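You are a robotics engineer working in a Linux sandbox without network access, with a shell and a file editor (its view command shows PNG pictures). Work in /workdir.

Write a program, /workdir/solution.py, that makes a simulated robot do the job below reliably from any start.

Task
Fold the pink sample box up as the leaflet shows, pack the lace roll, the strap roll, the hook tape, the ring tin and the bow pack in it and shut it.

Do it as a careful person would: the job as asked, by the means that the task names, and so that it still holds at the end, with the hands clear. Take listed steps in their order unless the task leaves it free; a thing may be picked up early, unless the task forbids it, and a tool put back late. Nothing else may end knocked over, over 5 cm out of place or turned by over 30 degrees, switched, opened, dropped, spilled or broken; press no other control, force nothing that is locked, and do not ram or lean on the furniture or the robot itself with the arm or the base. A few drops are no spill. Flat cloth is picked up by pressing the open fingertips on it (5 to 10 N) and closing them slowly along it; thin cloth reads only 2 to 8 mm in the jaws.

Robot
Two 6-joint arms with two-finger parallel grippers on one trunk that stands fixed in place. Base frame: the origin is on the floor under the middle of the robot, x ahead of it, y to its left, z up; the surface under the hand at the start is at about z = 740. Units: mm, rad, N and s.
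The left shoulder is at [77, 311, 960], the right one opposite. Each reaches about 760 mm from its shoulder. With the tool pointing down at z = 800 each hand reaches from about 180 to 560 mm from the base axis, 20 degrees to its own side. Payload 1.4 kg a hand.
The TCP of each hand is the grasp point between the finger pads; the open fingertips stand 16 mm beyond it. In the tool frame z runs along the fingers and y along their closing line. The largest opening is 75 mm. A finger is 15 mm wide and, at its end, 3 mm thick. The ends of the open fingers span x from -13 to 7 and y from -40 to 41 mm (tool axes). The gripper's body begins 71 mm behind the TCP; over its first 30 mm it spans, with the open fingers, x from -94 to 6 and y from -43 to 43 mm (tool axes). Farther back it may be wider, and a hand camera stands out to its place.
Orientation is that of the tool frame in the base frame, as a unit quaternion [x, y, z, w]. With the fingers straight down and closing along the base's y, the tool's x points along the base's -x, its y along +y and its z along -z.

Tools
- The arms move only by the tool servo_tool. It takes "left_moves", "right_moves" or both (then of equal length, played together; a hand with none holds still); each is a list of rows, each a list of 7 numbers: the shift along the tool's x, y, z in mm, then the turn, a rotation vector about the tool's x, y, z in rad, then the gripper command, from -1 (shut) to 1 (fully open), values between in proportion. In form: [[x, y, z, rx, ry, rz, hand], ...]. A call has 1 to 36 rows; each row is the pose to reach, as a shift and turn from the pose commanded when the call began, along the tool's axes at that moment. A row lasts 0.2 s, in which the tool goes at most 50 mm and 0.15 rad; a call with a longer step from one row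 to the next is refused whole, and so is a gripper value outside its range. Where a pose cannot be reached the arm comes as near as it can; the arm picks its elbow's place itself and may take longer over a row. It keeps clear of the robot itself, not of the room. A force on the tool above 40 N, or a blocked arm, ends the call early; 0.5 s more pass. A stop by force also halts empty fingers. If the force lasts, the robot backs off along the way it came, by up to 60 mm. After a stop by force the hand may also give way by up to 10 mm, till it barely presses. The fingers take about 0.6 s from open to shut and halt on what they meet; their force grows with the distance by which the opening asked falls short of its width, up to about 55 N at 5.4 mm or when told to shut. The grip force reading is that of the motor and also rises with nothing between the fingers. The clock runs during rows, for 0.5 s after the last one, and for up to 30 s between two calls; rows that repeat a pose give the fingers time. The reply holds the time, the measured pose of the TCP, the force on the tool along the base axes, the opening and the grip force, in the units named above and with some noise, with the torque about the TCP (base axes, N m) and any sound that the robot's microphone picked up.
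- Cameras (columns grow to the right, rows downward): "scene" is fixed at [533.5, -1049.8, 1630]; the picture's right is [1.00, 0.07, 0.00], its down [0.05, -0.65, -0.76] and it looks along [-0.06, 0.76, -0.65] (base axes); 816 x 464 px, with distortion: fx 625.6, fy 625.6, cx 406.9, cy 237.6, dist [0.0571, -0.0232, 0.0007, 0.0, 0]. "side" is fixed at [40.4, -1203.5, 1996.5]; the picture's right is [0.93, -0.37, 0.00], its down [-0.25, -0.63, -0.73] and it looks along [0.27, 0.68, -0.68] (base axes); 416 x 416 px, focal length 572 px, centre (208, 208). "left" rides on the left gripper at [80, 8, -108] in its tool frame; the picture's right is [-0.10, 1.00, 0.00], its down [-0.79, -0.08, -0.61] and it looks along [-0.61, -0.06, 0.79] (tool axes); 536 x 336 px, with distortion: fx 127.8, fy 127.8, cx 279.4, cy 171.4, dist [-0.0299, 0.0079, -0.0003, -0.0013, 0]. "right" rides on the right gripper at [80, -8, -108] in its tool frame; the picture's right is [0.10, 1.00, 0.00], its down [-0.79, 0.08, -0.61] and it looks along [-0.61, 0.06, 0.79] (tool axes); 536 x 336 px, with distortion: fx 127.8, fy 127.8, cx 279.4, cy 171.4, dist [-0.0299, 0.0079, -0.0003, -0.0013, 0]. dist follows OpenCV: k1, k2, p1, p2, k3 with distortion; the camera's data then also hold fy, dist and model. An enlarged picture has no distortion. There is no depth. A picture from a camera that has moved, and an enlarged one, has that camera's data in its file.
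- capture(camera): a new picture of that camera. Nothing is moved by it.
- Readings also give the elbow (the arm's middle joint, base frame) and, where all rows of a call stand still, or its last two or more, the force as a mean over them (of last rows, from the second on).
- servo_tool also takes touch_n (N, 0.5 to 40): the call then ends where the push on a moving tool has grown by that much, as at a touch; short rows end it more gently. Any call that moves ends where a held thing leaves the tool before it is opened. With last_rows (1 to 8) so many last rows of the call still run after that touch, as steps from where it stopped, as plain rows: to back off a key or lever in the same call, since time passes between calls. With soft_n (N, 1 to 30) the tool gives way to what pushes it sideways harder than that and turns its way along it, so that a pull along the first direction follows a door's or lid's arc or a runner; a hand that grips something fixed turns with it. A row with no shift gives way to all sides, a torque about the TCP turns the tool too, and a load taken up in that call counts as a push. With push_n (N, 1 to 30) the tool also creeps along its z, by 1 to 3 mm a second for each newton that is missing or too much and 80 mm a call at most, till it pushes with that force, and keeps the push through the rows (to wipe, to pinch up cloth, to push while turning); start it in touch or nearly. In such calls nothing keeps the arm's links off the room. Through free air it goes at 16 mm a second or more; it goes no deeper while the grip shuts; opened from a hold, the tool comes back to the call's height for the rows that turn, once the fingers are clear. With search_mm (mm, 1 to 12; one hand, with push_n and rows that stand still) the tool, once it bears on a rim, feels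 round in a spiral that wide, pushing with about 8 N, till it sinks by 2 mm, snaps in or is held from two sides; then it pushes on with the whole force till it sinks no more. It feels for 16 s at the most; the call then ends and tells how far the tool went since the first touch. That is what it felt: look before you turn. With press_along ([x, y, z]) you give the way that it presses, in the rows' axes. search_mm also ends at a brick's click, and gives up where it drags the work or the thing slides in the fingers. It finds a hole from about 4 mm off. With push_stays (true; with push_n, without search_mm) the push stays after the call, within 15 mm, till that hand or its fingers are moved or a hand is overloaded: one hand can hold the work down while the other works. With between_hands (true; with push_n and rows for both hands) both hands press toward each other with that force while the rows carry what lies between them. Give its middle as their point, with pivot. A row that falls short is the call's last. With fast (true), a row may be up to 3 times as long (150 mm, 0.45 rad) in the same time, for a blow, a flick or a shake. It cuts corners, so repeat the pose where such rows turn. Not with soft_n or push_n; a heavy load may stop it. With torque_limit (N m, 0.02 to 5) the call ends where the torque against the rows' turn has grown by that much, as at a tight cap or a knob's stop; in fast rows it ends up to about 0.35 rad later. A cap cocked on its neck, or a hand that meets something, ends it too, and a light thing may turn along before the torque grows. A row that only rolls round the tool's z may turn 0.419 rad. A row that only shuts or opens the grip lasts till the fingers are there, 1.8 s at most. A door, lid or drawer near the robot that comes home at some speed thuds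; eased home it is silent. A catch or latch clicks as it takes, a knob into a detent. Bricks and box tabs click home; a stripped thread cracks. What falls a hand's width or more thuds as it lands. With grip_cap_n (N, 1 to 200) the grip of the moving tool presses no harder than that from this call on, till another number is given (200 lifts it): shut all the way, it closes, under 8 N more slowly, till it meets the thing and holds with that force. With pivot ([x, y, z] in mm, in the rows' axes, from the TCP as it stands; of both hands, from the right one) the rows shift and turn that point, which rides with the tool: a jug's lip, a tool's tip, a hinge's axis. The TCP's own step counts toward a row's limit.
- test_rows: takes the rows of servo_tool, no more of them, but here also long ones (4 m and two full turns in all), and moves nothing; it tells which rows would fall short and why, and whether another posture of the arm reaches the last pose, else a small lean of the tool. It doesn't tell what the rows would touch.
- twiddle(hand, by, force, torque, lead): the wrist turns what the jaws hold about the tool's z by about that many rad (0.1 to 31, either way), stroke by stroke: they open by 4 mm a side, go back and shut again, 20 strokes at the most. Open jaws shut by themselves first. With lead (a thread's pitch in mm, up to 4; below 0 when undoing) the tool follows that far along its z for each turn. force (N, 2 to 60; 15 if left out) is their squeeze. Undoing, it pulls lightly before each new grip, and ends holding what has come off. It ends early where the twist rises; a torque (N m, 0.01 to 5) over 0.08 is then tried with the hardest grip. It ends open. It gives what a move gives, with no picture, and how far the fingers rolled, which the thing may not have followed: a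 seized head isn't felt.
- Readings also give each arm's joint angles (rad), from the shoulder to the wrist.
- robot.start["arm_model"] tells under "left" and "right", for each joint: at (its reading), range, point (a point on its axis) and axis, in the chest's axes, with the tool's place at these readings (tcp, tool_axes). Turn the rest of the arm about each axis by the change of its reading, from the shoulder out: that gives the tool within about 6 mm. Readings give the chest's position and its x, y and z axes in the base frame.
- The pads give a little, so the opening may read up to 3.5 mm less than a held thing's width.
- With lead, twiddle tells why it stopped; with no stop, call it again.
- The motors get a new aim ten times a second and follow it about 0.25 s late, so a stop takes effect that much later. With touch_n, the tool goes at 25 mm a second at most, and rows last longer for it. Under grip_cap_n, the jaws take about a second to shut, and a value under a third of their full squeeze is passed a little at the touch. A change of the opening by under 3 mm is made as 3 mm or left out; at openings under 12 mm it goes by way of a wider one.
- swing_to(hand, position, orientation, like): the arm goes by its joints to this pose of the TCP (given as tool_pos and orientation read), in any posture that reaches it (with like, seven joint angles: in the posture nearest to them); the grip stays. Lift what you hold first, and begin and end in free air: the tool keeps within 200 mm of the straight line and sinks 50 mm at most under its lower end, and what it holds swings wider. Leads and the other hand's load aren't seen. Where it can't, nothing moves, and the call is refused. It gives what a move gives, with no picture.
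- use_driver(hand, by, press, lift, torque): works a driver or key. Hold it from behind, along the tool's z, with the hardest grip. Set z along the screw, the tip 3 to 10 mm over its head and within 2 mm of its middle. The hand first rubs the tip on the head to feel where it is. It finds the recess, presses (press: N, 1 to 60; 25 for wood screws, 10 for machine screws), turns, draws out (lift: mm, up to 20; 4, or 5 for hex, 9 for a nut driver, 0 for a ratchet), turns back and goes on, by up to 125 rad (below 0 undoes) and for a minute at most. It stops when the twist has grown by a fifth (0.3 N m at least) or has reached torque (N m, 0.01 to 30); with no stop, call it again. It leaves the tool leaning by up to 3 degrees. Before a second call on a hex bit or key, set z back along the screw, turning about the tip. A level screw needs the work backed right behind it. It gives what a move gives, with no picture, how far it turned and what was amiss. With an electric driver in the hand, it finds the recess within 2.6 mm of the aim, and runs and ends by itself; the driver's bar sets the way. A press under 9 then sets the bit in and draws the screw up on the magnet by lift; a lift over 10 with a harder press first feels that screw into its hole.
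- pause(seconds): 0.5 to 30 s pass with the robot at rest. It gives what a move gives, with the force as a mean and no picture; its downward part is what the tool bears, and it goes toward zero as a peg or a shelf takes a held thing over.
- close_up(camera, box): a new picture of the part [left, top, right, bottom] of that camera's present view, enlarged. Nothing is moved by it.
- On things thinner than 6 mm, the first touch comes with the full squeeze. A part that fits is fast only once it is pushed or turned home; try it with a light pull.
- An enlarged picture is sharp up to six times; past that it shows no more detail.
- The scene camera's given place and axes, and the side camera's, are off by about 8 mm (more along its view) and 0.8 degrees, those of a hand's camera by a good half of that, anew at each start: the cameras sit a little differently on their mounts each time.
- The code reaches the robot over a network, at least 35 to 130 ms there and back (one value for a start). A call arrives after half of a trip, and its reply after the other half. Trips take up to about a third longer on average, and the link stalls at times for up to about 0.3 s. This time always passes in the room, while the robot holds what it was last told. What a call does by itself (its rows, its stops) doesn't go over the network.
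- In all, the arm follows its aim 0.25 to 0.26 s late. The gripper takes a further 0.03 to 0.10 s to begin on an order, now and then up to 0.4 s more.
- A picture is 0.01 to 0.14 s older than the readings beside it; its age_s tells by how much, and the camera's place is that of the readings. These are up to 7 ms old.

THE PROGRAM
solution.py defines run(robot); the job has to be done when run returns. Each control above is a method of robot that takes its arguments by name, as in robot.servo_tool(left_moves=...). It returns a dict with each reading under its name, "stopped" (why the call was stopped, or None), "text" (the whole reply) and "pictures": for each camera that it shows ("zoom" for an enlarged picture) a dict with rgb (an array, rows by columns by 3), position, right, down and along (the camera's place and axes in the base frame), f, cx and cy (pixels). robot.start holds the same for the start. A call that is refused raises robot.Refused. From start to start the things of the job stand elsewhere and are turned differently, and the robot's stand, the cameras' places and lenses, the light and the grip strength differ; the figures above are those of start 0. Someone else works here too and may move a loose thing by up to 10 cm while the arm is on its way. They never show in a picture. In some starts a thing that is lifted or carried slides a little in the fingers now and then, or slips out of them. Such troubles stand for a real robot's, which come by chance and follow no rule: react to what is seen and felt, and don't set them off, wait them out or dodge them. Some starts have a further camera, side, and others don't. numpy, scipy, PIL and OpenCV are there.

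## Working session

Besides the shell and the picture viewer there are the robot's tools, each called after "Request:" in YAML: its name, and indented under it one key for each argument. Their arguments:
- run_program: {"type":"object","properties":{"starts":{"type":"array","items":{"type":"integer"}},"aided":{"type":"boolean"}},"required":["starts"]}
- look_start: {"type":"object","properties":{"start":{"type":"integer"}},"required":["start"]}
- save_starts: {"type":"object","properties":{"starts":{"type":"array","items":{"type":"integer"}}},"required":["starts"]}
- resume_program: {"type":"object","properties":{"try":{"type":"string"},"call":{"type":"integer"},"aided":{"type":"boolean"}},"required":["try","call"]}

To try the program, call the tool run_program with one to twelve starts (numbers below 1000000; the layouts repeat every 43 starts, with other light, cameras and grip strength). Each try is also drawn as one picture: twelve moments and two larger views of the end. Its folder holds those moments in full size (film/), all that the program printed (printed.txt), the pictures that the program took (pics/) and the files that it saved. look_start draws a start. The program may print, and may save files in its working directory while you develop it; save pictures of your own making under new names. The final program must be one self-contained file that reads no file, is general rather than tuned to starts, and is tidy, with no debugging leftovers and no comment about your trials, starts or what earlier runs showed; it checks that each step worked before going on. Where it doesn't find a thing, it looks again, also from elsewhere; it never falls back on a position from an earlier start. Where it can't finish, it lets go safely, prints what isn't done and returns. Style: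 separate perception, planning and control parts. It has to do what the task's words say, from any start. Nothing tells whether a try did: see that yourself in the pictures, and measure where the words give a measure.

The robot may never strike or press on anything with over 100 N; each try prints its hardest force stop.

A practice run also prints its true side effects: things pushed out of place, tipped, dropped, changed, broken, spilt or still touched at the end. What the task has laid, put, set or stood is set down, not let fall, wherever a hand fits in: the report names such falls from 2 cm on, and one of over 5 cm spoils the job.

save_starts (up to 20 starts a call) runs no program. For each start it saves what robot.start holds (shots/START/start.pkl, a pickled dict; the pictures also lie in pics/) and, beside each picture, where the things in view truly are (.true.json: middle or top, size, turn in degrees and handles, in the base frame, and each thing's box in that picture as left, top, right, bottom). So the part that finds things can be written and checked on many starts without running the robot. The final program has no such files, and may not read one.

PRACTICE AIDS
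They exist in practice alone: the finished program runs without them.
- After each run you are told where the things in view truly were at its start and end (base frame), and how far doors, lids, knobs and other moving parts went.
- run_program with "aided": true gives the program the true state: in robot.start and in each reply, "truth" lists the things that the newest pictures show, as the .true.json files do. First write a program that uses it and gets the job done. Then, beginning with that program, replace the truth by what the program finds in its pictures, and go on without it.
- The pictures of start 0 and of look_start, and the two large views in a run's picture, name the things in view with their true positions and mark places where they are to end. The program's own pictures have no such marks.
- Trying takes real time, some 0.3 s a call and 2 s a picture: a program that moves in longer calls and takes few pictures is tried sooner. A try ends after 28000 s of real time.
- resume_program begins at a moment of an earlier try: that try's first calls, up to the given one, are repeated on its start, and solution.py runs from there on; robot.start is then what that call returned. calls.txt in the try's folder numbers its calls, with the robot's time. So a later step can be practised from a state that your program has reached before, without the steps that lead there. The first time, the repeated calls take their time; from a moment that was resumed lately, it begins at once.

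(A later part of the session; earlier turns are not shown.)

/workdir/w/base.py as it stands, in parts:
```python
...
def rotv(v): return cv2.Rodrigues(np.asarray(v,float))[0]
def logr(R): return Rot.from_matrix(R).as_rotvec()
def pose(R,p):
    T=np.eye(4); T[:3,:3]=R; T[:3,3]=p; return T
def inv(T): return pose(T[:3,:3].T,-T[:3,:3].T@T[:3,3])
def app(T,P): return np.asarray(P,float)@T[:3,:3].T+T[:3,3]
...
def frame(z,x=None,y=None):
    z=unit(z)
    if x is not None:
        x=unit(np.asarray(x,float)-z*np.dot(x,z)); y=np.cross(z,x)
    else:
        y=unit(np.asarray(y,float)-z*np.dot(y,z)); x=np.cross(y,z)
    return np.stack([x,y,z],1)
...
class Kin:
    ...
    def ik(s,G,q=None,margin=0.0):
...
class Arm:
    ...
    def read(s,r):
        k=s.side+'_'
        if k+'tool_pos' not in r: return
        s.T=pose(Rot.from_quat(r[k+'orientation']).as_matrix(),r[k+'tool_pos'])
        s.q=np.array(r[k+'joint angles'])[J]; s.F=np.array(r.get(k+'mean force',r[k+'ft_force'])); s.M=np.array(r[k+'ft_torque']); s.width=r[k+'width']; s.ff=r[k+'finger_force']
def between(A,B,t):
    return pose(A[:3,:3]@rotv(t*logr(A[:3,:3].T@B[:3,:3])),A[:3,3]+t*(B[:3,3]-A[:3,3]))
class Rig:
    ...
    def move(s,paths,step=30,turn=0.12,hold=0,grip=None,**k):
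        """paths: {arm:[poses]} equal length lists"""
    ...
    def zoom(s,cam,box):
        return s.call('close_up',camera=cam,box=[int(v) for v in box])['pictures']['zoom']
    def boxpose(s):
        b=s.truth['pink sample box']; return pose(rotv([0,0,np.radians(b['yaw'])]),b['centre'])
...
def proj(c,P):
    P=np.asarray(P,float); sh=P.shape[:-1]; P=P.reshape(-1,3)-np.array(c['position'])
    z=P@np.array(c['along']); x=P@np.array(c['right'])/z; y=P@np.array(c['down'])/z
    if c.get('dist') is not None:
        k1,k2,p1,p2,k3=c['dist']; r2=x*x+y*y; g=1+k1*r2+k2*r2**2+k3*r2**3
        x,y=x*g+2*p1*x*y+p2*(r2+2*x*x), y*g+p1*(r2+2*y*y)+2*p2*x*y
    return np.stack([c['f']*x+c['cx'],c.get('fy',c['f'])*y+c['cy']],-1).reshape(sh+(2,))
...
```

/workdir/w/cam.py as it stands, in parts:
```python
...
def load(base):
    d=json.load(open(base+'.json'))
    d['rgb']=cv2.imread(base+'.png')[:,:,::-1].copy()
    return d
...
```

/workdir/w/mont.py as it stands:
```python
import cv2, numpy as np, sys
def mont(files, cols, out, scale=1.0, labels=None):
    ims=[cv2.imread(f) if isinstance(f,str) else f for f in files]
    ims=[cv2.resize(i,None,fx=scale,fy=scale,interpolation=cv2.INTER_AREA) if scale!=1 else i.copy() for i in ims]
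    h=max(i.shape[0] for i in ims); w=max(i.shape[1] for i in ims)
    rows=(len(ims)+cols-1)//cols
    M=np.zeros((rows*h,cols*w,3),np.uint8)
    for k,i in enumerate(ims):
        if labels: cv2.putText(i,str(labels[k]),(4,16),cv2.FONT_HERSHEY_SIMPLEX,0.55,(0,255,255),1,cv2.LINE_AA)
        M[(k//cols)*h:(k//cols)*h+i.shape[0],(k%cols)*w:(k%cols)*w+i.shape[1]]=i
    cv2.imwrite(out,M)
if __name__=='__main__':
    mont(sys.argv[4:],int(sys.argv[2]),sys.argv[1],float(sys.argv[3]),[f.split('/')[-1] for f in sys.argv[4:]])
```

View /workdir/w/m.png

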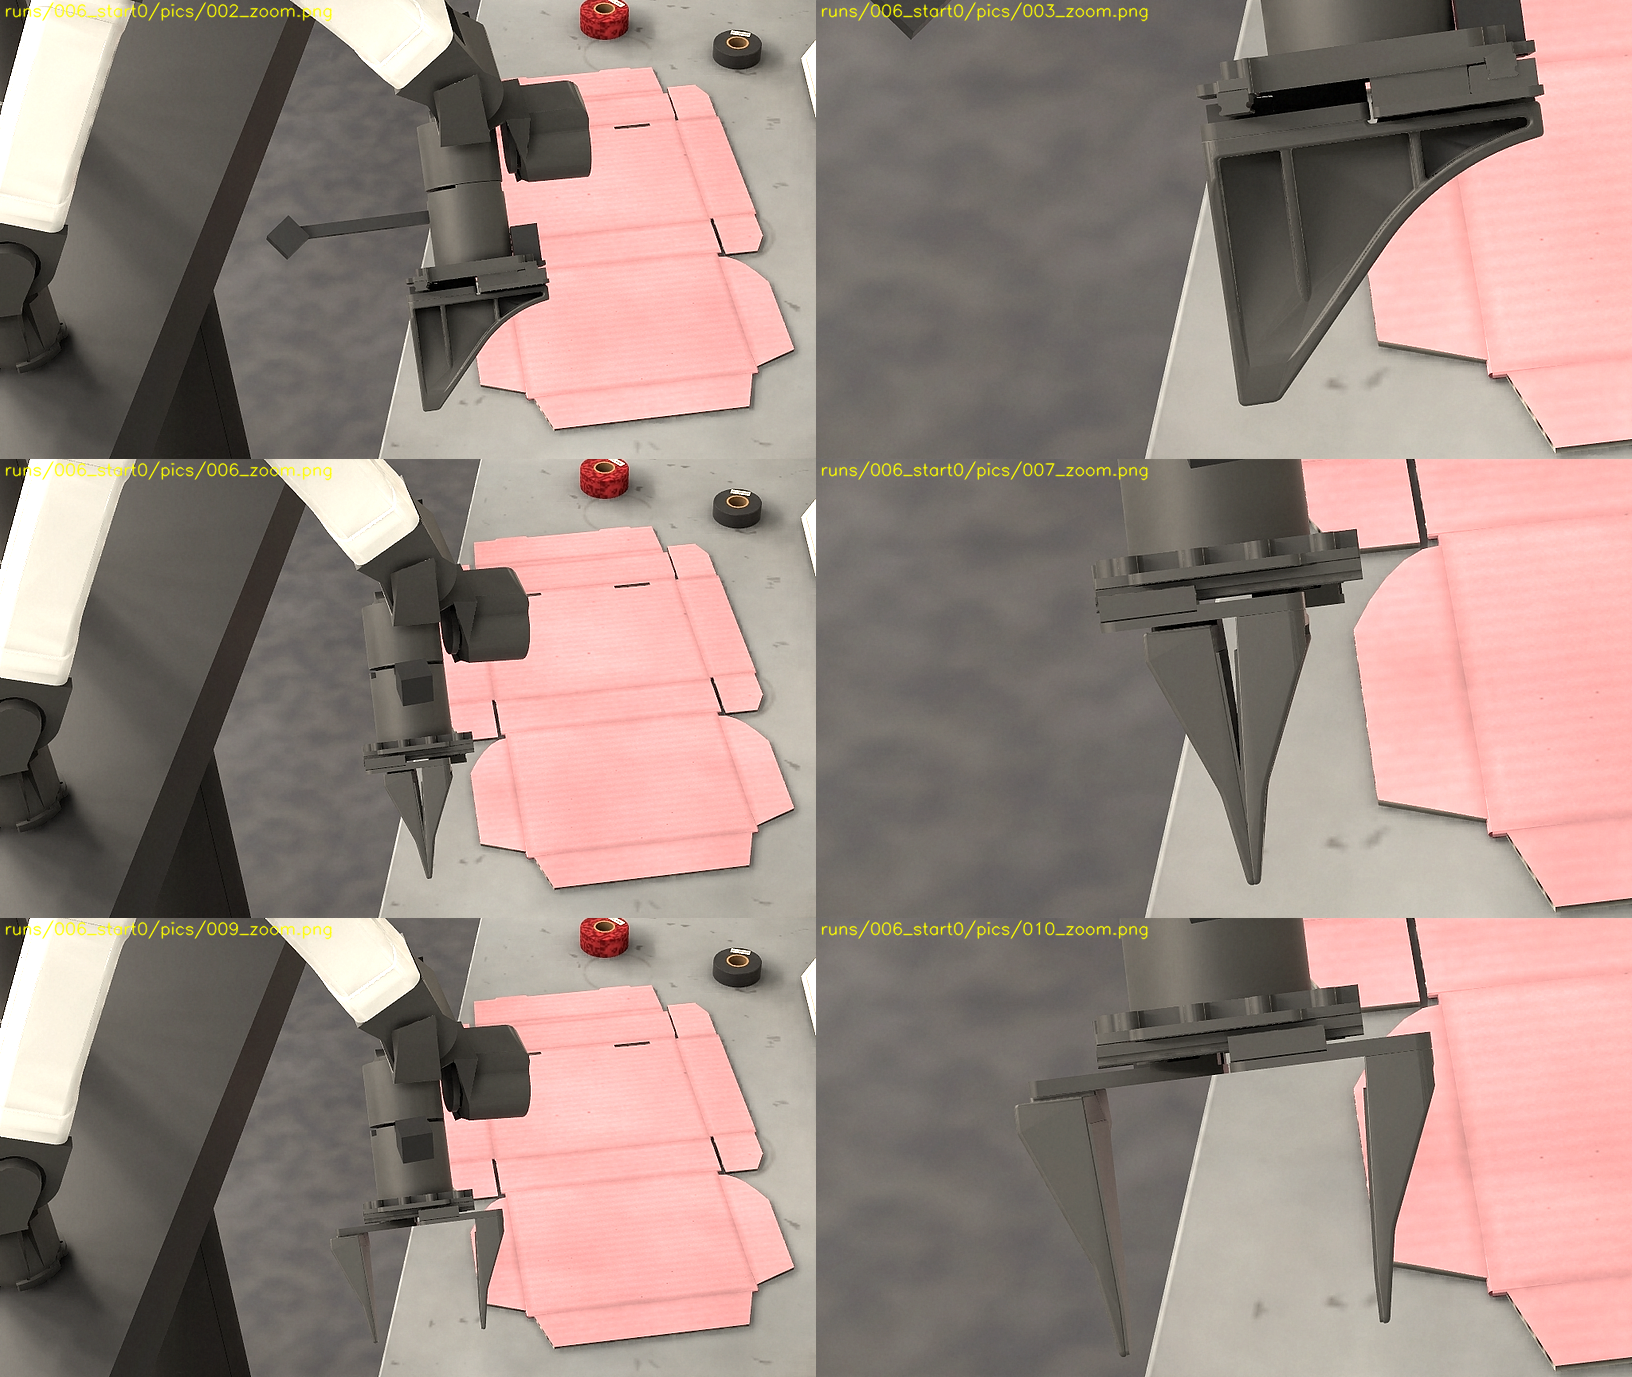

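```bash
cd /workdir; cat > w/e2.py <<'E'
def run(robot):
    g=Rig(robot); B=g.boxpose(); data=[]
    rng=np.random.default_rng(0)
    for A,O,sg in ((g.R,g.L,-1),(g.L,g.R,1)):
        home=A.cmd.copy()
        if A is g.L: 
            g.move({O:[pose(frame([0,0,-1],x=[-1,0,0]),[300,-450,950])]})
        n=0
        while n<30:
            p=app(B,[rng.uniform(-60,130),rng.uniform(-140,280),rng.uniform(35,110)])
            yaw=rng.uniform(-2.0,2.0); tl=rng.normal(size=2)*0.3
            Rm=rotv([tl[0],tl[1],0])@rotv([0,0,yaw])@frame([0,0,-1],x=[-1,0,0])
            G=pose(Rm,p); q,e=A.kin.ik(G,A.q,0.05)
            if e>1: continue
            pts=app(G,[[-94,43,-75],[-94,-43,-75],[90,0,-108],[-44,0,-200],[-120,0,-200]])
            if pts[:,2].min()<780 or (app(inv(B),pts)[:,0]<-130).any(): continue
            if any(A.kin.ik(between(A.cmd,G,t),A.q,0.03)[1]>1 for t in (0.25,0.5,0.75)): continue
            n+=1
            r=g.move({A:[G]},grip=1 if n%2 else -1,hold=3,step=45,turn=0.14)
            c=g.zoom(A.side,[110,40,450,250])
            data.append(dict(side=A.side,T=A.T,q=A.q,cmd=A.cmd,c=c,F=A.F,w=A.width))
    pickle.dump(dict(data=data,B=B,start={k:v for k,v in robot.start.items()}),open('cal.pkl','wb'))
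E
cat w/base.py w/e2.py > solution.py
```

```text
(no output)
```

Request:
run_program:
  starts: [0]
  aided: true

```text
start 0: the program ran to its end; ended at 185 s after 121 calls; force stops 0; side effects: none; picture: runs/007_start0/film.png
truly, at the start (base frame, mm): pink sample box middle [466.0, 69.0, 741.0], turned -167.0 degrees; lace roll middle [466.0, 343.0, 752.0], turned 137.0 degrees; pink sample box inside top [467.0, 67.0, 743.0], turned -167.0 degrees; strap roll middle [613.0, 293.0, 749.0], turned 169.0 degrees; hook tape middle [696.0, -281.0, 754.0], turned 41.0 degrees; ring tin middle [546.0, -323.0, 750.0], turned -33.0 degrees; bow pack middle [530.0, -407.0, 751.0], turned -65.0 degrees; pink sample box right lid wing middle [400.0, -158.0, 741.0], turned to 0.0 degrees (shut 90.0, open 0.0); pink sample box right back ear middle [368.0, -60.0, 741.0], turned to 0.0 degrees (shut 90.0, open 0.0); pink sample box lid middle [511.0, -130.0, 741.0], turned to 0.0 degrees (shut 90.0, open 0.0); pink sample box lid flap middle [532.0, -222.0, 741.0], turned to 0.0 degrees (shut 90.0, open 0.0); pink sample box back wall middle [489.0, -33.0, 741.0], turned to -0.0 degrees (shut 90.0, open 0.0); pink sample box right side middle [345.0, 41.0, 741.0], turned to 0.0 degrees (shut 90.0, open 0.0); pink sample box inner wall middle [432.0, 220.0, 741.0], turned to 0.0 degrees (shut 90.0, open 0.0); pink sample box left lid wing middle [623.0, -107.0, 741.0], turned to 0.0 degrees (shut 90.0, open 0.0); pink sample box wall top middle [438.0, 196.0, 741.0], turned to -0.0 degrees (shut 90.0, open 0.0)
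truly, at the end (base frame, mm): pink sample box middle [466.0, 69.0, 741.0], turned -167.0 degrees; lace roll middle [466.0, 343.0, 752.0], turned 137.0 degrees; pink sample box inside top [467.0, 67.0, 743.0], turned -167.0 degrees; strap roll middle [613.0, 293.0, 749.0], turned 169.0 degrees; hook tape middle [696.0, -281.0, 754.0], turned 41.0 degrees; ring tin middle [546.0, -323.0, 750.0], turned -33.0 degrees; bow pack middle [530.0, -407.0, 751.0], turned -65.0 degrees; pink sample box back wall middle [489.0, -33.0, 741.0], turned to -0.0 degrees (shut 90.0, open 0.0); pink sample box left side middle [587.0, 96.0, 741.0], turned to 0.0 degrees (shut 90.0, open 0.0); pink sample box left back ear middle [610.0, -5.0, 741.0], turned to 0.0 degrees (shut 90.0, open 0.0); pink sample box lid middle [511.0, -130.0, 741.0], turned to 0.0 degrees (shut 90.0, open 0.0); pink sample box front wall middle [443.0, 170.0, 741.0], turned to -0.0 degrees (shut 90.0, open 0.0); pink sample box right side middle [345.0, 41.0, 741.0], turned to 0.0 degrees (shut 90.0, open 0.0); pink sample box right back ear middle [368.0, -60.0, 741.0], turned to 0.0 degrees (shut 90.0, open 0.0); pink sample box left lid wing middle [623.0, -107.0, 741.0], turned to 0.0 degrees (shut 90.0, open 0.0); pink sample box left front ear middle [564.0, 200.0, 741.0], turned to -0.0 degrees (shut 90.0, open 0.0)
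truly, parts that move: pink sample box right lid wing turns from 90 (shut) to 0 (open) degrees: 0 at the start, 0 to 0 on the way, 0 at the end; pink sample box right back ear turns from 90 (shut) to 0 (open) degrees: 0 at the start, 0 to 0 on the way, 0 at the end; pink sample box lid turns from 90 (shut) to 0 (open) degrees: 0 at the start, 0 to 0 on the way, 0 at the end; pink sample box lid flap turns from 90 (shut) to 0 (open) degrees: 0 at the start, 0 to 0 on the way, 0 at the end; pink sample box back wall turns from 90 (shut) to 0 (open) degrees: -0 at the start, -0 to -0 on the way, -0 at the end; pink sample box right side turns from 90 (shut) to 0 (open) degrees: 0 at the start, 0 to 0 on the way, 0 at the end; pink sample box inner wall turns from 90 (shut) to 0 (open) degrees: 0 at the start, 0 to 0 on the way, 0 at the end; pink sample box left lid wing turns from 90 (shut) to 0 (open) degrees: 0 at the start, 0 to 0 on the way, 0 at the end
```

```bash
cd /workdir; ls runs/007_start0; cat > w/o1.py <<'E'
import sys; sys.path.insert(0,'w')
from base import *
from mont import *
D=pickle.load(open('runs/007_start0/cal.pkl','rb'))
half=np.array([(0,-176.4),(38,-176.4),(39.5,-179.3),(72,-179.3),(73,-176.4),(96.2,-176.4),(99.2,-133.3),(99.2,-126.8),(103.3,-126.8),(103.3,-84),(104.3,-84),(104.3,-137),(134,-137),(144,-118),(144,-78.5),(146.7,-78.5),(146.7,78.5),(144,78.5),(144,111),(134,130),(104.3,130),(104.3,82),(102.5,82),(102.5,126.7),(98.3,126.7),(98.3,133),(111,139),(120,149),(134,173.5),(134,258.7),(98.3,273),(98.3,279.6),(93,279.6),(82,316.2),(0,316.2)])
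poly=np.r_[half,half[::-1]*[-1,1]]
ims=[]
for d in D['data'][::5]:
    c=d['c']; im=c['rgb'][:,:,::-1].copy()
    P=app(D['B'],np.c_[poly,np.full(len(poly),2.0)])
    cv2.polylines(im,[np.int32(proj(c,P)*16)],True,(0,255,0),1,cv2.LINE_AA,4)
    ims.append(im)
mont(ims,3,'w/m.png')
E
python3 w/o1.py
```

```text
cal.pkl
calls.txt
film
film.png
pics
printed.txt
solution.py
```

View /workdir/w/m.png

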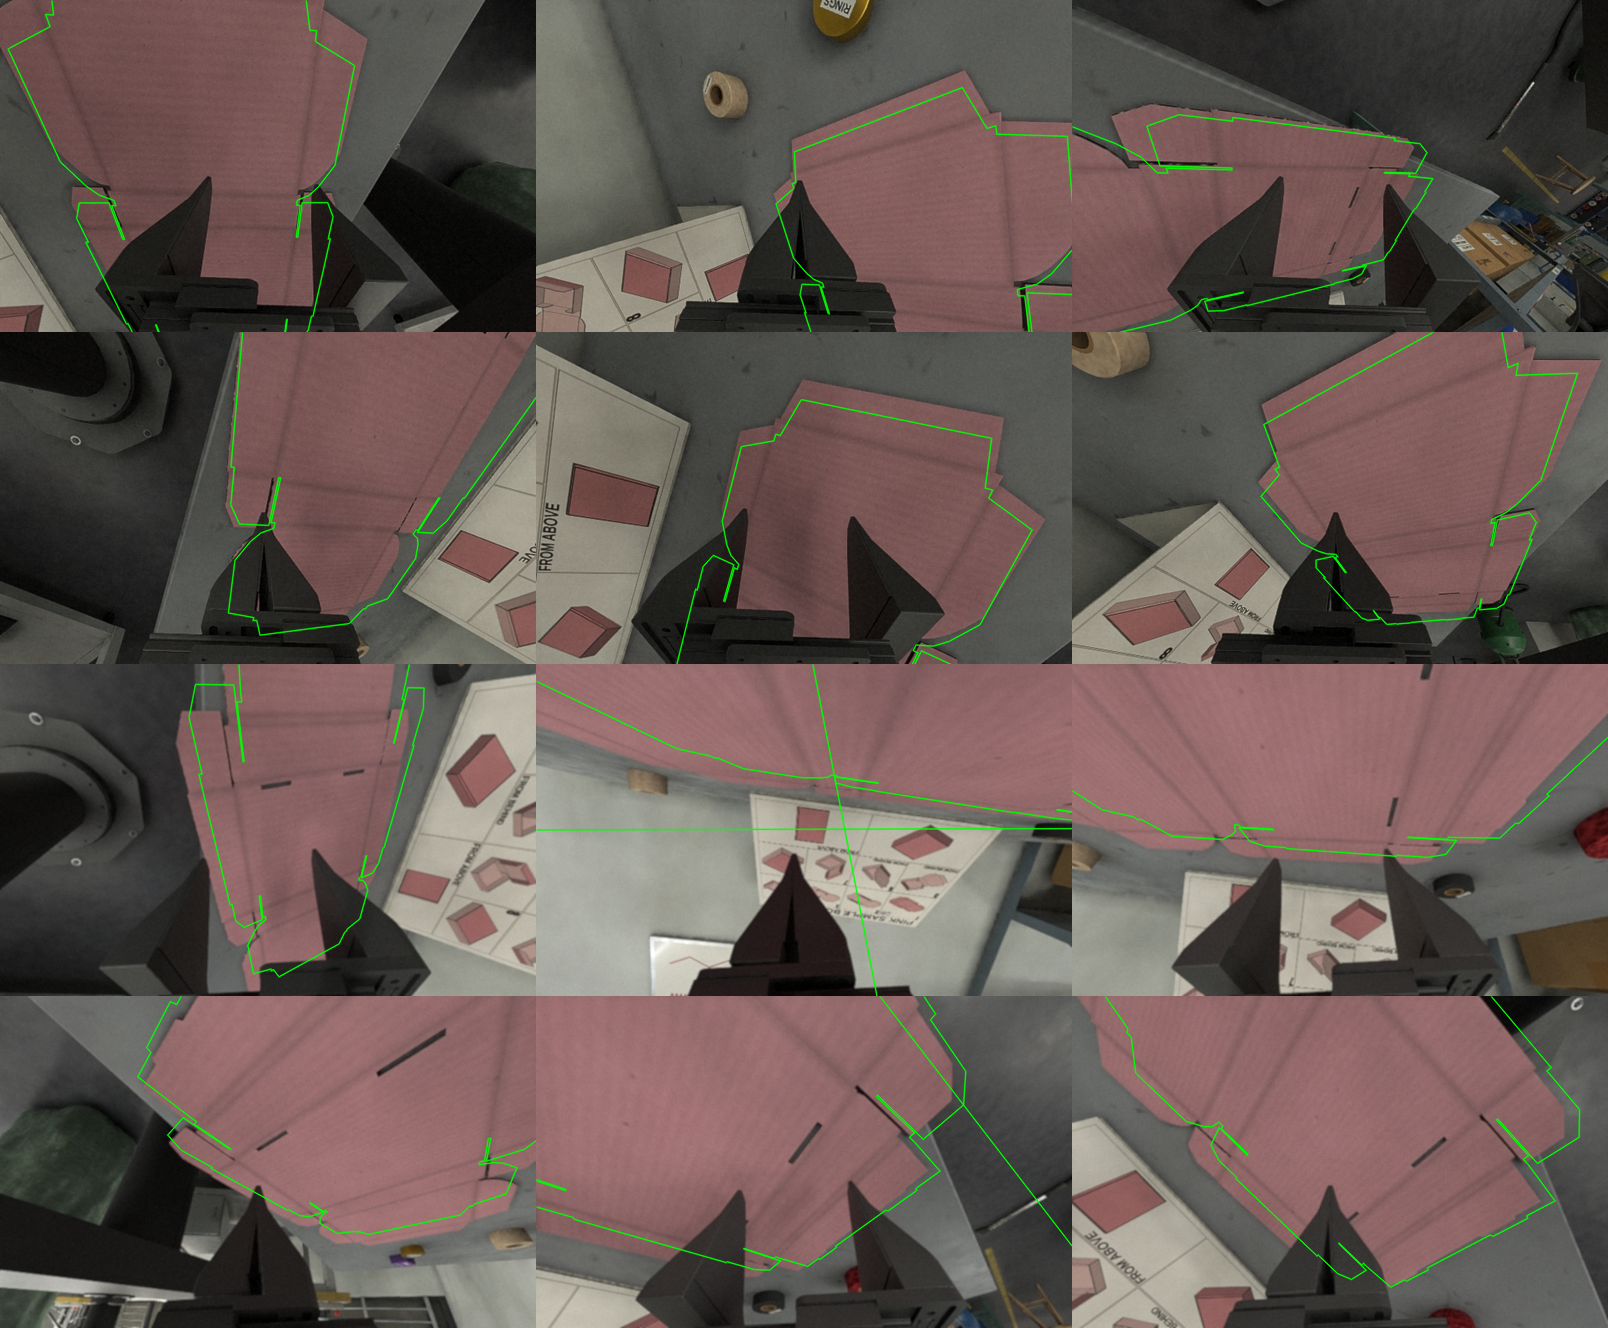

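```bash
cd /workdir; cat > w/fit0.py <<'E'
from scipy.optimize import least_squares
from scipy.ndimage import map_coordinates, gaussian_filter
HALF=np.array([(0,-176.4),(38,-176.4),(39.5,-179.3),(72,-179.3),(73,-176.4),(96.2,-176.4),(99.2,-133.3),(99.2,-126.8),(103.3,-126.8),(103.3,-84),(104.3,-84),(104.3,-137),(134,-137),(144,-118),(144,-78.5),(146.7,-78.5),(146.7,78.5),(144,78.5),(144,111),(134,130),(104.3,130),(104.3,82),(102.5,82),(102.5,126.7),(98.3,126.7),(98.3,133),(111,139),(120,149),(127,160),(134,173.5),(134,258.7),(98.3,273),(98.3,279.6),(93,279.6),(82,316.2),(0,316.2)])
SLOT=np.array([(38,-77.6),(38,-73),(74.3,-73),(74.3,-77.6)])
SKIP=[8,9,10,20,21,22]
def samples(half=HALF,slot=SLOT,step=4):
    P=[];N=[];I=[]
    segs=[(half[i],half[i+1],i,i+1) for i in range(len(half)-1) if i not in SKIP]+[(slot[i],slot[(i+1)%4],len(half)+i,len(half)+(i+1)%4) for i in range(4)]
    for a,b,i,j in segs:
        L=np.linalg.norm(b-a)
        if L<4: continue
        n=max(1,int(L/step)); t=(np.arange(n)+0.5)/n; d=(b-a)/L
        for sg in (1,-1):
            for tt in t:
                P.append((a+tt*(b-a))*[sg,1]); N.append(np.array([d[1],-d[0]])*[sg,1]); I.append((i,j,tt,sg))
    return np.array(P),np.array(N),np.array(I)
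def campose(c): return pose(Rot.from_matrix(np.stack([c['right'],c['down'],c['along']],1)).as_matrix(),c['position'])
def pin(c,Pc):
    z=np.maximum(Pc[...,2],1)
    return np.stack([c['f']*Pc[...,0]/z+c['cx'],c['f']*Pc[...,1]/z+c['cy']],-1)
def redness(c):
    im=c['rgb'].astype(np.float32); return cv2.GaussianBlur(im[...,0]-im[...,1],(0,0),0.7)
def se3(x): return pose(rotv(x[:3]),x[3:6])
def handmask(c,width,side):
    # gripper silhouette from the nominal camera mount
    sg=1 if side=='left' else -1
    C=pose(Rot.from_matrix(np.array([[-0.1*sg,1,0],[-0.79,-0.08*sg,-0.61],[-0.61,-0.06*sg,0.79]]).T).as_matrix(),[80,8*sg,-108])
    m=np.zeros(c['rgb'].shape[:2],np.uint8); w=width/2
    parts=[[(x,s*(w+y),z) for x,y,z in [(8,-1,17),(8,4,17),(-8,-1,17),(-8,4,17),(8,-1,-70),(8,23,-62),(-90,-1,-70),(-90,12,-70),(-50,16,-45)]] for s in (1,-1)]
    parts.append([(x,y,z) for x in (8,-94) for y in (-46,46) for z in (-68,-100)])
    for p in parts:
        cv2.fillConvexPoly(m,cv2.convexHull(np.int32(pin(c,app(inv(C),p)))),1)
    k=int(c['f']*0.05)*2+1
    return cv2.dilate(m,np.ones((k,k),np.uint8))>0
def fitflat(c,T,mask=None,ranges=(0.12,0.08,0.04,0.02,0.012,0.012),S=None,ztop=1.4):
    """T: box -> camera"""
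    P,N,I=S or samples(); P=np.c_[P,np.full(len(P),ztop)]; N=np.c_[N,np.zeros(len(P))]
    red=redness(c); H,W=red.shape
    for rg in ranges:
        Pc=app(T,P); u=pin(c,Pc); un=pin(c,app(T,P+N*0.5))-u; ut=pin(c,app(T,P+np.cross(N,[0,0,1])*0.5))-u
        n=np.c_[ut[:,1],-ut[:,0]]; n/=np.linalg.norm(n,axis=1)[:,None]+1e-9; n*=np.sign((n*un).sum(1))[:,None]
        m=max(4,int(rg*c['f'])); s=np.arange(-m-2,m+3)
        X=u[:,None]+n[:,None]*s[None,:,None]
        V=map_coordinates(red,[X[...,1],X[...,0]],order=1,cval=np.nan)
        if mask is not None: V[map_coordinates(mask.astype(np.uint8),[X[...,1],X[...,0]],order=0)>0]=np.nan
        G=np.nan_to_num(V[:,:-2]-V[:,2:]); sc=G*(1-0.5*(s[1:-1]/m)**2)
        k=sc[:,1:-1].argmax(1)+1; i=np.arange(len(P)); a,b,d=G[i,k-1],G[i,k],G[i,k+1]
        off=s[1:-1][k]+np.clip(0.5*(a-d)/np.minimum(a-2*b+d,-1e-3),-1,1)
        ok=(b>8)&(Pc[:,2]>30)&np.isfinite(V[i,k+1])&(a>0)&(d>0)
        tgt=u+n*off[:,None]; T0=T
        f=lambda x: np.r_[((pin(c,app(se3(x)@T0,P[ok]))-tgt[ok])*n[ok]).sum(1),x[:3]*10,x[3:]*0.1]
        x=least_squares(f,np.zeros(6),loss='cauchy',f_scale=max(0.6,m/6),x_scale=[1,1,1,200,200,200]).x
        T=se3(x)@T0
    r=f(x)[:-6]
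    return T,dict(r=r,ok=ok,tgt=tgt,n=n,good=int((abs(r)<1.0).sum()))
E
cat > w/o2.py <<'E'
import sys; sys.path.insert(0,'w')
from base import *
from mont import *
exec(open('w/fit0.py').read())
D=pickle.load(open('runs/007_start0/cal.pkl','rb')); B=D['B'].copy(); B[2,3]=741.4
out=[];ims=[]
S=samples()
for k,d in enumerate(D['data']):
    c=d['c']; C=campose(c); mk=handmask(c,d['w'],d['side'])
    T,info=fitflat(c,inv(C)@B,mk,S=S)
    Ct=B@inv(T); E=Ct@inv(C); Tt=E@d['T']
    d['Tcb']=T; d['info']=info; d['Ct']=Ct
    print(k,d['side'][0],info['good'],len(info['r']),'%.2f'%np.median(abs(info['r'])),d['q'],Tt[:3,3]-d['T'][:3,3],np.degrees(logr(E[:3,:3])), d['T'][:3,3]-d['cmd'][:3,3])
    if k%5==0:
        im=c['rgb'][:,:,::-1].copy(); im[mk]=im[mk]//2+np.uint8([40,0,0])
        for u in pin(c,app(T,np.c_[S[0],np.full(len(S[0]),1.4)])): cv2.circle(im,tuple(np.int32(np.clip(u,-999,999)*16)),14,(0,255,0),-1,cv2.LINE_AA,4)
        ims.append(im)
mont(ims,3,'w/m.png')
pickle.dump(D,open('w/cal0.pkl','wb'))
E
time python3 w/o2.py
```

```text
0 r 102 106 0.15 [ 0.61  0.94  1.15  1.18  1.71 -1.12] [-6.99  8.95 -6.82] [ 4.01 -1.53  0.58] [-1.58  0.06  1.83]
1 r 131 138 0.13 [ 0.74  1.31  0.51  1.35  1.45 -0.15] [-6.75  7.34 -5.09] [ 4.2  -1.16  0.73] [ 0.54 -0.62  0.07]
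2 r 178 183 0.11 [0.03 0.68 1.78 0.25 1.06 0.45] [-2.24 -0.2  10.43] [ 1.87 -4.89  1.73] [-4.63 -0.03 -6.09]
3 r 330 339 0.16 [0.73 0.61 1.6  0.75 1.65 0.73] [-3.84 10.76  1.38] [ 3.91 -1.52  1.68] [-1.86 -0.18  0.77]
4 r 106 110 0.13 [ 0.43  0.58  2.01  0.41  1.78 -1.04] [-3.47 10.36 -0.79] [ 3.17 -2.02  1.44] [ 0.18  1.64 -2.  ]
5 r 80 88 0.12 [ 0.46  0.96  1.12  0.84  2.11 -0.9 ] [-6.05  8.54 -2.76] [ 2.29 -1.95  1.37] [-1.12  1.08  3.75]
6 r 204 213 0.12 [0.2  0.47 2.07 0.18 1.4  0.07] [0.63 5.11 8.72] [ 2.5  -3.76  2.03] [ 0.63 -0.39 -1.86]
7 r 209 210 0.15 [0.72 0.92 1.   0.87 1.83 0.43] [-4.07 10.23  1.35] [ 3.46 -1.38  1.94] [ 0.62 -0.1   5.45]
8 r 154 156 0.14 [0.87 0.83 1.46 0.69 1.65 1.71] [-3.53  6.03  1.17] [ 3.71 -1.53  1.27] [ 0.31 -1.72 -2.44]
9 r 255 273 0.17 [0.43 0.71 1.69 0.56 1.22 0.82] [-0.02  4.24  5.22] [ 3.44 -3.45  1.19] [ 0.68 -2.33  0.47]
10 r 181 189 0.27 [0.68 0.77 1.46 0.75 1.22 0.34] [-2.28  8.5   2.01] [ 4.13 -1.98  1.29] [-0.02  0.26  1.95]
11 r 132 148 0.17 [ 0.48  0.72  1.85  0.1   1.91 -0.9 ] [-3.89  8.59  2.31] [ 3.16 -1.71  2.19] [-1.58  0.95 -2.73]
12 r 129 132 0.22 [ 0.64  0.84  1.35  1.05  1.16 -1.35] [-3.18 10.05  2.19] [ 3.3  -1.59  1.07] [ 1.14 -0.74  1.28]
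13 r 164 171 0.13 [ 0.64  0.39  2.15  0.28  1.86 -1.24] [-7.33 10.33 -0.25] [ 3.08 -1.23  1.77] [ 0.01  0.44 -2.29]
14 r 245 263 0.14 [ 0.15  1.16  0.72  1.3   1.15 -0.18] [-0.21  3.83  1.09] [ 3.22 -4.13  0.75] [ 1.36 -0.09  3.09]
15 r 148 149 0.16 [0.52 0.44 2.13 0.32 1.51 1.77] [-1.7   2.63  5.28] [ 3.22 -3.42  1.52] [ 0.21  0.4  -1.08]
16 r 129 130 0.13 [0.19 1.05 1.24 0.43 0.96 0.75] [-3.18 -0.04  9.42] [ 2.43 -4.28  1.47] [-0.61 -0.96  2.42]
17 r 151 157 0.12 [0.47 0.33 2.02 0.64 1.83 1.93] [-1.56  5.76  5.68] [ 2.76 -2.68  1.25] [ 0.02 -0.46 -2.95]
18 r 134 136 0.14 [0.44 0.45 2.03 0.44 1.45 1.8 ] [-1.73  3.06  7.56] [ 3.15 -3.25  1.67] [-1.22  0.81  0.76]
19 r 176 186 0.26 [ 0.87  1.19  0.7   1.34  1.92 -0.27] [-8.09 10.85 -9.84] [3.86 0.06 0.46] [0.64 0.87 1.84]
20 r 123 132 0.20 [ 0.62  0.93  1.41  0.56  2.16 -1.41] [-8.46  7.23 -4.34] [ 2.74 -1.1   1.39] [-0.51 -0.96 -4.76]
21 r 184 189 0.20 [ 0.47  0.78  1.35  0.66  1.41 -1.42] [-5.77  9.5   4.48] [ 2.76 -1.96  2.07] [-0.84 -0.26 -3.28]
22 r 97 97 0.10 [ 0.47  0.44  2.09  0.37  1.94 -0.6 ] [-2.38 10.5  -0.72] [ 3.47 -1.6   1.84] [-0.82  2.15 -2.08]
23 r 165 172 0.14 [ 0.85  0.56  2.21 -0.2   2.29 -0.44] [-7.11 10.34  0.73] [ 2.85 -0.16  2.42] [-1.34  1.52  0.56]
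24 r 156 159 0.13 [0.88 1.22 0.6  0.92 1.7  1.14] [-6.62  5.65  1.79] [ 3.3  -1.55  2.1 ] [ 1.32 -0.1   2.49]
25 r 233 240 0.18 [ 0.29  1.09  0.75  1.16  1.44 -0.99] [-2.3   7.33  1.54] [ 2.99 -2.59  1.53] [0.02 1.07 0.4 ]
26 r 176 176 0.17 [0.79 0.84 1.41 0.87 1.61 1.22] [-2.64  8.4  -0.91] [ 3.96 -1.58  0.98] [-0.01  0.06 -1.03]
27 r 223 234 0.19 [ 0.25  1.25  0.59  1.3   1.35 -1.15] [-2.88  7.17  0.89] [ 2.93 -2.82  1.29] [ 1.17 -0.88 -0.99]
28 r 142 147 0.19 [ 0.46  0.7   1.52  0.7   1.64 -0.89] [-15.66   3.85  -8.76] [2.28 0.25 1.72] [-3.8  -1.65 -1.05]
29 r 179 189 0.16 [ 0.39  0.87  1.39  1.06  1.38 -0.63] [-0.03  9.68 -3.39] [ 3.98 -2.92  0.6 ] [0.31 2.13 1.37]
30 l 163 167 0.15 [ 0.96  0.51  1.87  0.65  2.02 -0.37] [11.27 13.09 -5.82] [ 3.29 -0.27  0.81] [-3.76 -0.64 -1.6 ]
31 l 96 112 0.11 [ 0.62  0.75  1.93 -0.33  1.04  0.96] [  2.97   8.92 -14.86] [3.55 2.09 0.82] [-0.25 -1.41  1.77]
32 l 116 117 0.16 [0.61 0.94 1.15 0.66 1.78 1.25] [  0.91  15.82 -13.76] [1.95 2.44 0.31] [-1.62 -1.23  1.51]
33 l 167 167 0.12 [0.62 0.61 1.85 0.49 1.98 0.6 ] [ 2.59 17.33 -6.82] [2.52 1.57 0.98] [-2.55  1.43 -0.22]
34 l 209 211 0.23 [ 0.45  0.83  1.39  0.76  1.37 -0.09] [ 2.49 10.22 -9.88] [2.88 1.97 0.48] [-0.21 -1.24  1.92]
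35 l 148 149 0.09 [ 0.85  0.77  1.84 -0.5   2.28  0.67] [  9.52  15.5  -12.95] [2.73 1.64 1.36] [-1.51  1.73  0.62]
36 l 148 150 0.16 [0.62 1.18 0.62 1.19 1.72 1.04] [ -0.53  15.6  -11.43] [2.47 1.94 0.53] [-2.4   0.49 -2.03]
37 l 170 171 0.15 [ 0.94  0.66  1.56  0.79  1.76 -0.74] [10.23 11.95 -9.31] [ 3.35 -0.35  0.74] [-0.41  1.29 -3.03]
38 l 219 221 0.16 [ 0.11  0.57  1.8   0.62  1.02 -1.12] [ 2.05  1.54 -8.17] [1.96 1.81 0.99] [-1.73  1.94 -0.13]
39 l 187 195 0.23 [0.36 1.14 1.   1.34 1.4  0.07] [ 1.05 11.2  -5.87] [2.35 1.41 0.11] [0.76 0.36 1.17]
40 l 160 162 0.12 [0.43 0.63 1.64 0.42 1.71 0.67] [  0.96  14.27 -12.23] [1.95 2.32 0.83] [-1.6  -0.96 -3.3 ]
41 l 147 151 0.14 [0.37 0.7  1.69 0.43 1.81 0.47] [-0.29 12.59 -8.23] [1.92 2.2  0.82] [ 0.95 -3.12  1.47]
42 l 105 107 0.14 [0.22 0.68 1.65 1.01 1.38 1.15] [-6.63  7.58 -8.45] [ 1.4   1.63 -0.04] [-0.74 -0.1  -1.44]
43 l 139 163 0.16 [0.62 1.25 0.62 1.01 1.3  1.49] [ -1.01  13.26 -16.38] [2.4  2.08 0.43] [-1.81  1.76  0.12]
44 l 129 129 0.09 [0.24 0.46 1.87 0.54 1.76 0.91] [ -4.19  10.2  -10.  ] [1.24 2.45 0.77] [-0.56  0.18 -0.49]
45 l 253 257 0.16 [ 0.35  0.54  1.75  0.9   1.15 -1.63] [ 1.96  2.66 -8.44] [2.24 0.61 0.81] [1.37 0.42 0.31]
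46 l 162 167 0.16 [0.34 0.49 1.93 0.39 1.7  0.81] [ -2.04  12.59 -10.38] [1.64 2.33 0.89] [0.14 0.85 0.68]
47 l 142 142 0.14 [0.34 0.96 1.01 1.3  1.76 1.03] [-4.05 11.79 -5.85] [1.52 1.72 0.62] [ 0.19 -0.58 -0.07]
48 l 213 222 0.19 [ 0.87  0.28  2.39 -0.2   1.95 -1.16] [10.69  8.65 -8.27] [2.72 0.08 1.31] [ 0.3   0.83 -0.85]
49 l 161 166 0.14 [ 0.55  0.96  1.03  0.67  1.26 -0.06] [  6.35   8.81 -14.23] [3.06 1.94 0.51] [ 0.24 -1.5   3.75]
50 l 114 115 0.19 [0.36 0.7  1.68 0.75 1.67 1.31] [-5.78 11.39 -8.76] [1.5  1.88 0.4 ] [-1.36 -0.81 -0.76]
51 l 130 138 0.22 [0.53 1.1  1.   1.34 1.88 0.39] [ 2.62 15.27 -3.43] [2.4  0.84 0.46] [ 0.57 -0.11  0.88]
52 l 198 207 0.15 [ 0.36  1.16  0.69  1.44  1.56 -0.55] [ 2.88  8.07 -7.31] [2.54 1.41 0.18] [-0.47 -0.86  2.38]
53 l 245 254 0.22 [ 0.54  0.8   1.31  1.04  1.73 -0.38] [ 4.56 10.76 -6.6 ] [2.79 1.04 0.51] [-1.72 -0.1   1.14]
54 l 120 121 0.13 [0.41 0.56 1.67 0.86 2.2  1.66] [-4.63 12.39 -6.84] [0.83 2.12 0.83] [-1.95 -0.49 -1.63]
55 l 198 200 0.16 [0.23 0.69 1.58 0.7  1.23 1.29] [ -6.31   5.74 -12.45] [1.18 2.38 0.29] [-1.64 -0.28  1.45]
56 l 182 192 0.20 [0.44 1.02 1.25 0.99 0.95 1.34] [ -4.     7.44 -10.13] [1.81 1.9  0.1 ] [ 1.04 -0.39  1.06]
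57 l 128 128 0.15 [0.29 0.88 1.23 1.25 1.69 1.17] [-5.55  9.55 -5.77] [1.17 1.87 0.52] [-0.42  0.17 -4.95]
58 l 156 164 0.16 [ 0.43  0.37  2.12  0.39  1.46 -0.25] [ 3.34 10.66 -9.48] [2.68 1.56 0.93] [-0.18  0.38 -1.26]
59 l 207 209 0.20 [ 0.76  1.17  0.63  1.26  1.96 -1.19] [ 8.12 10.15 -8.2 ] [ 2.81 -0.01  0.57] [ 1.34 -0.85  3.69]
real	0m1.956s
user	0m1.953s
sys	0m0.162s
```

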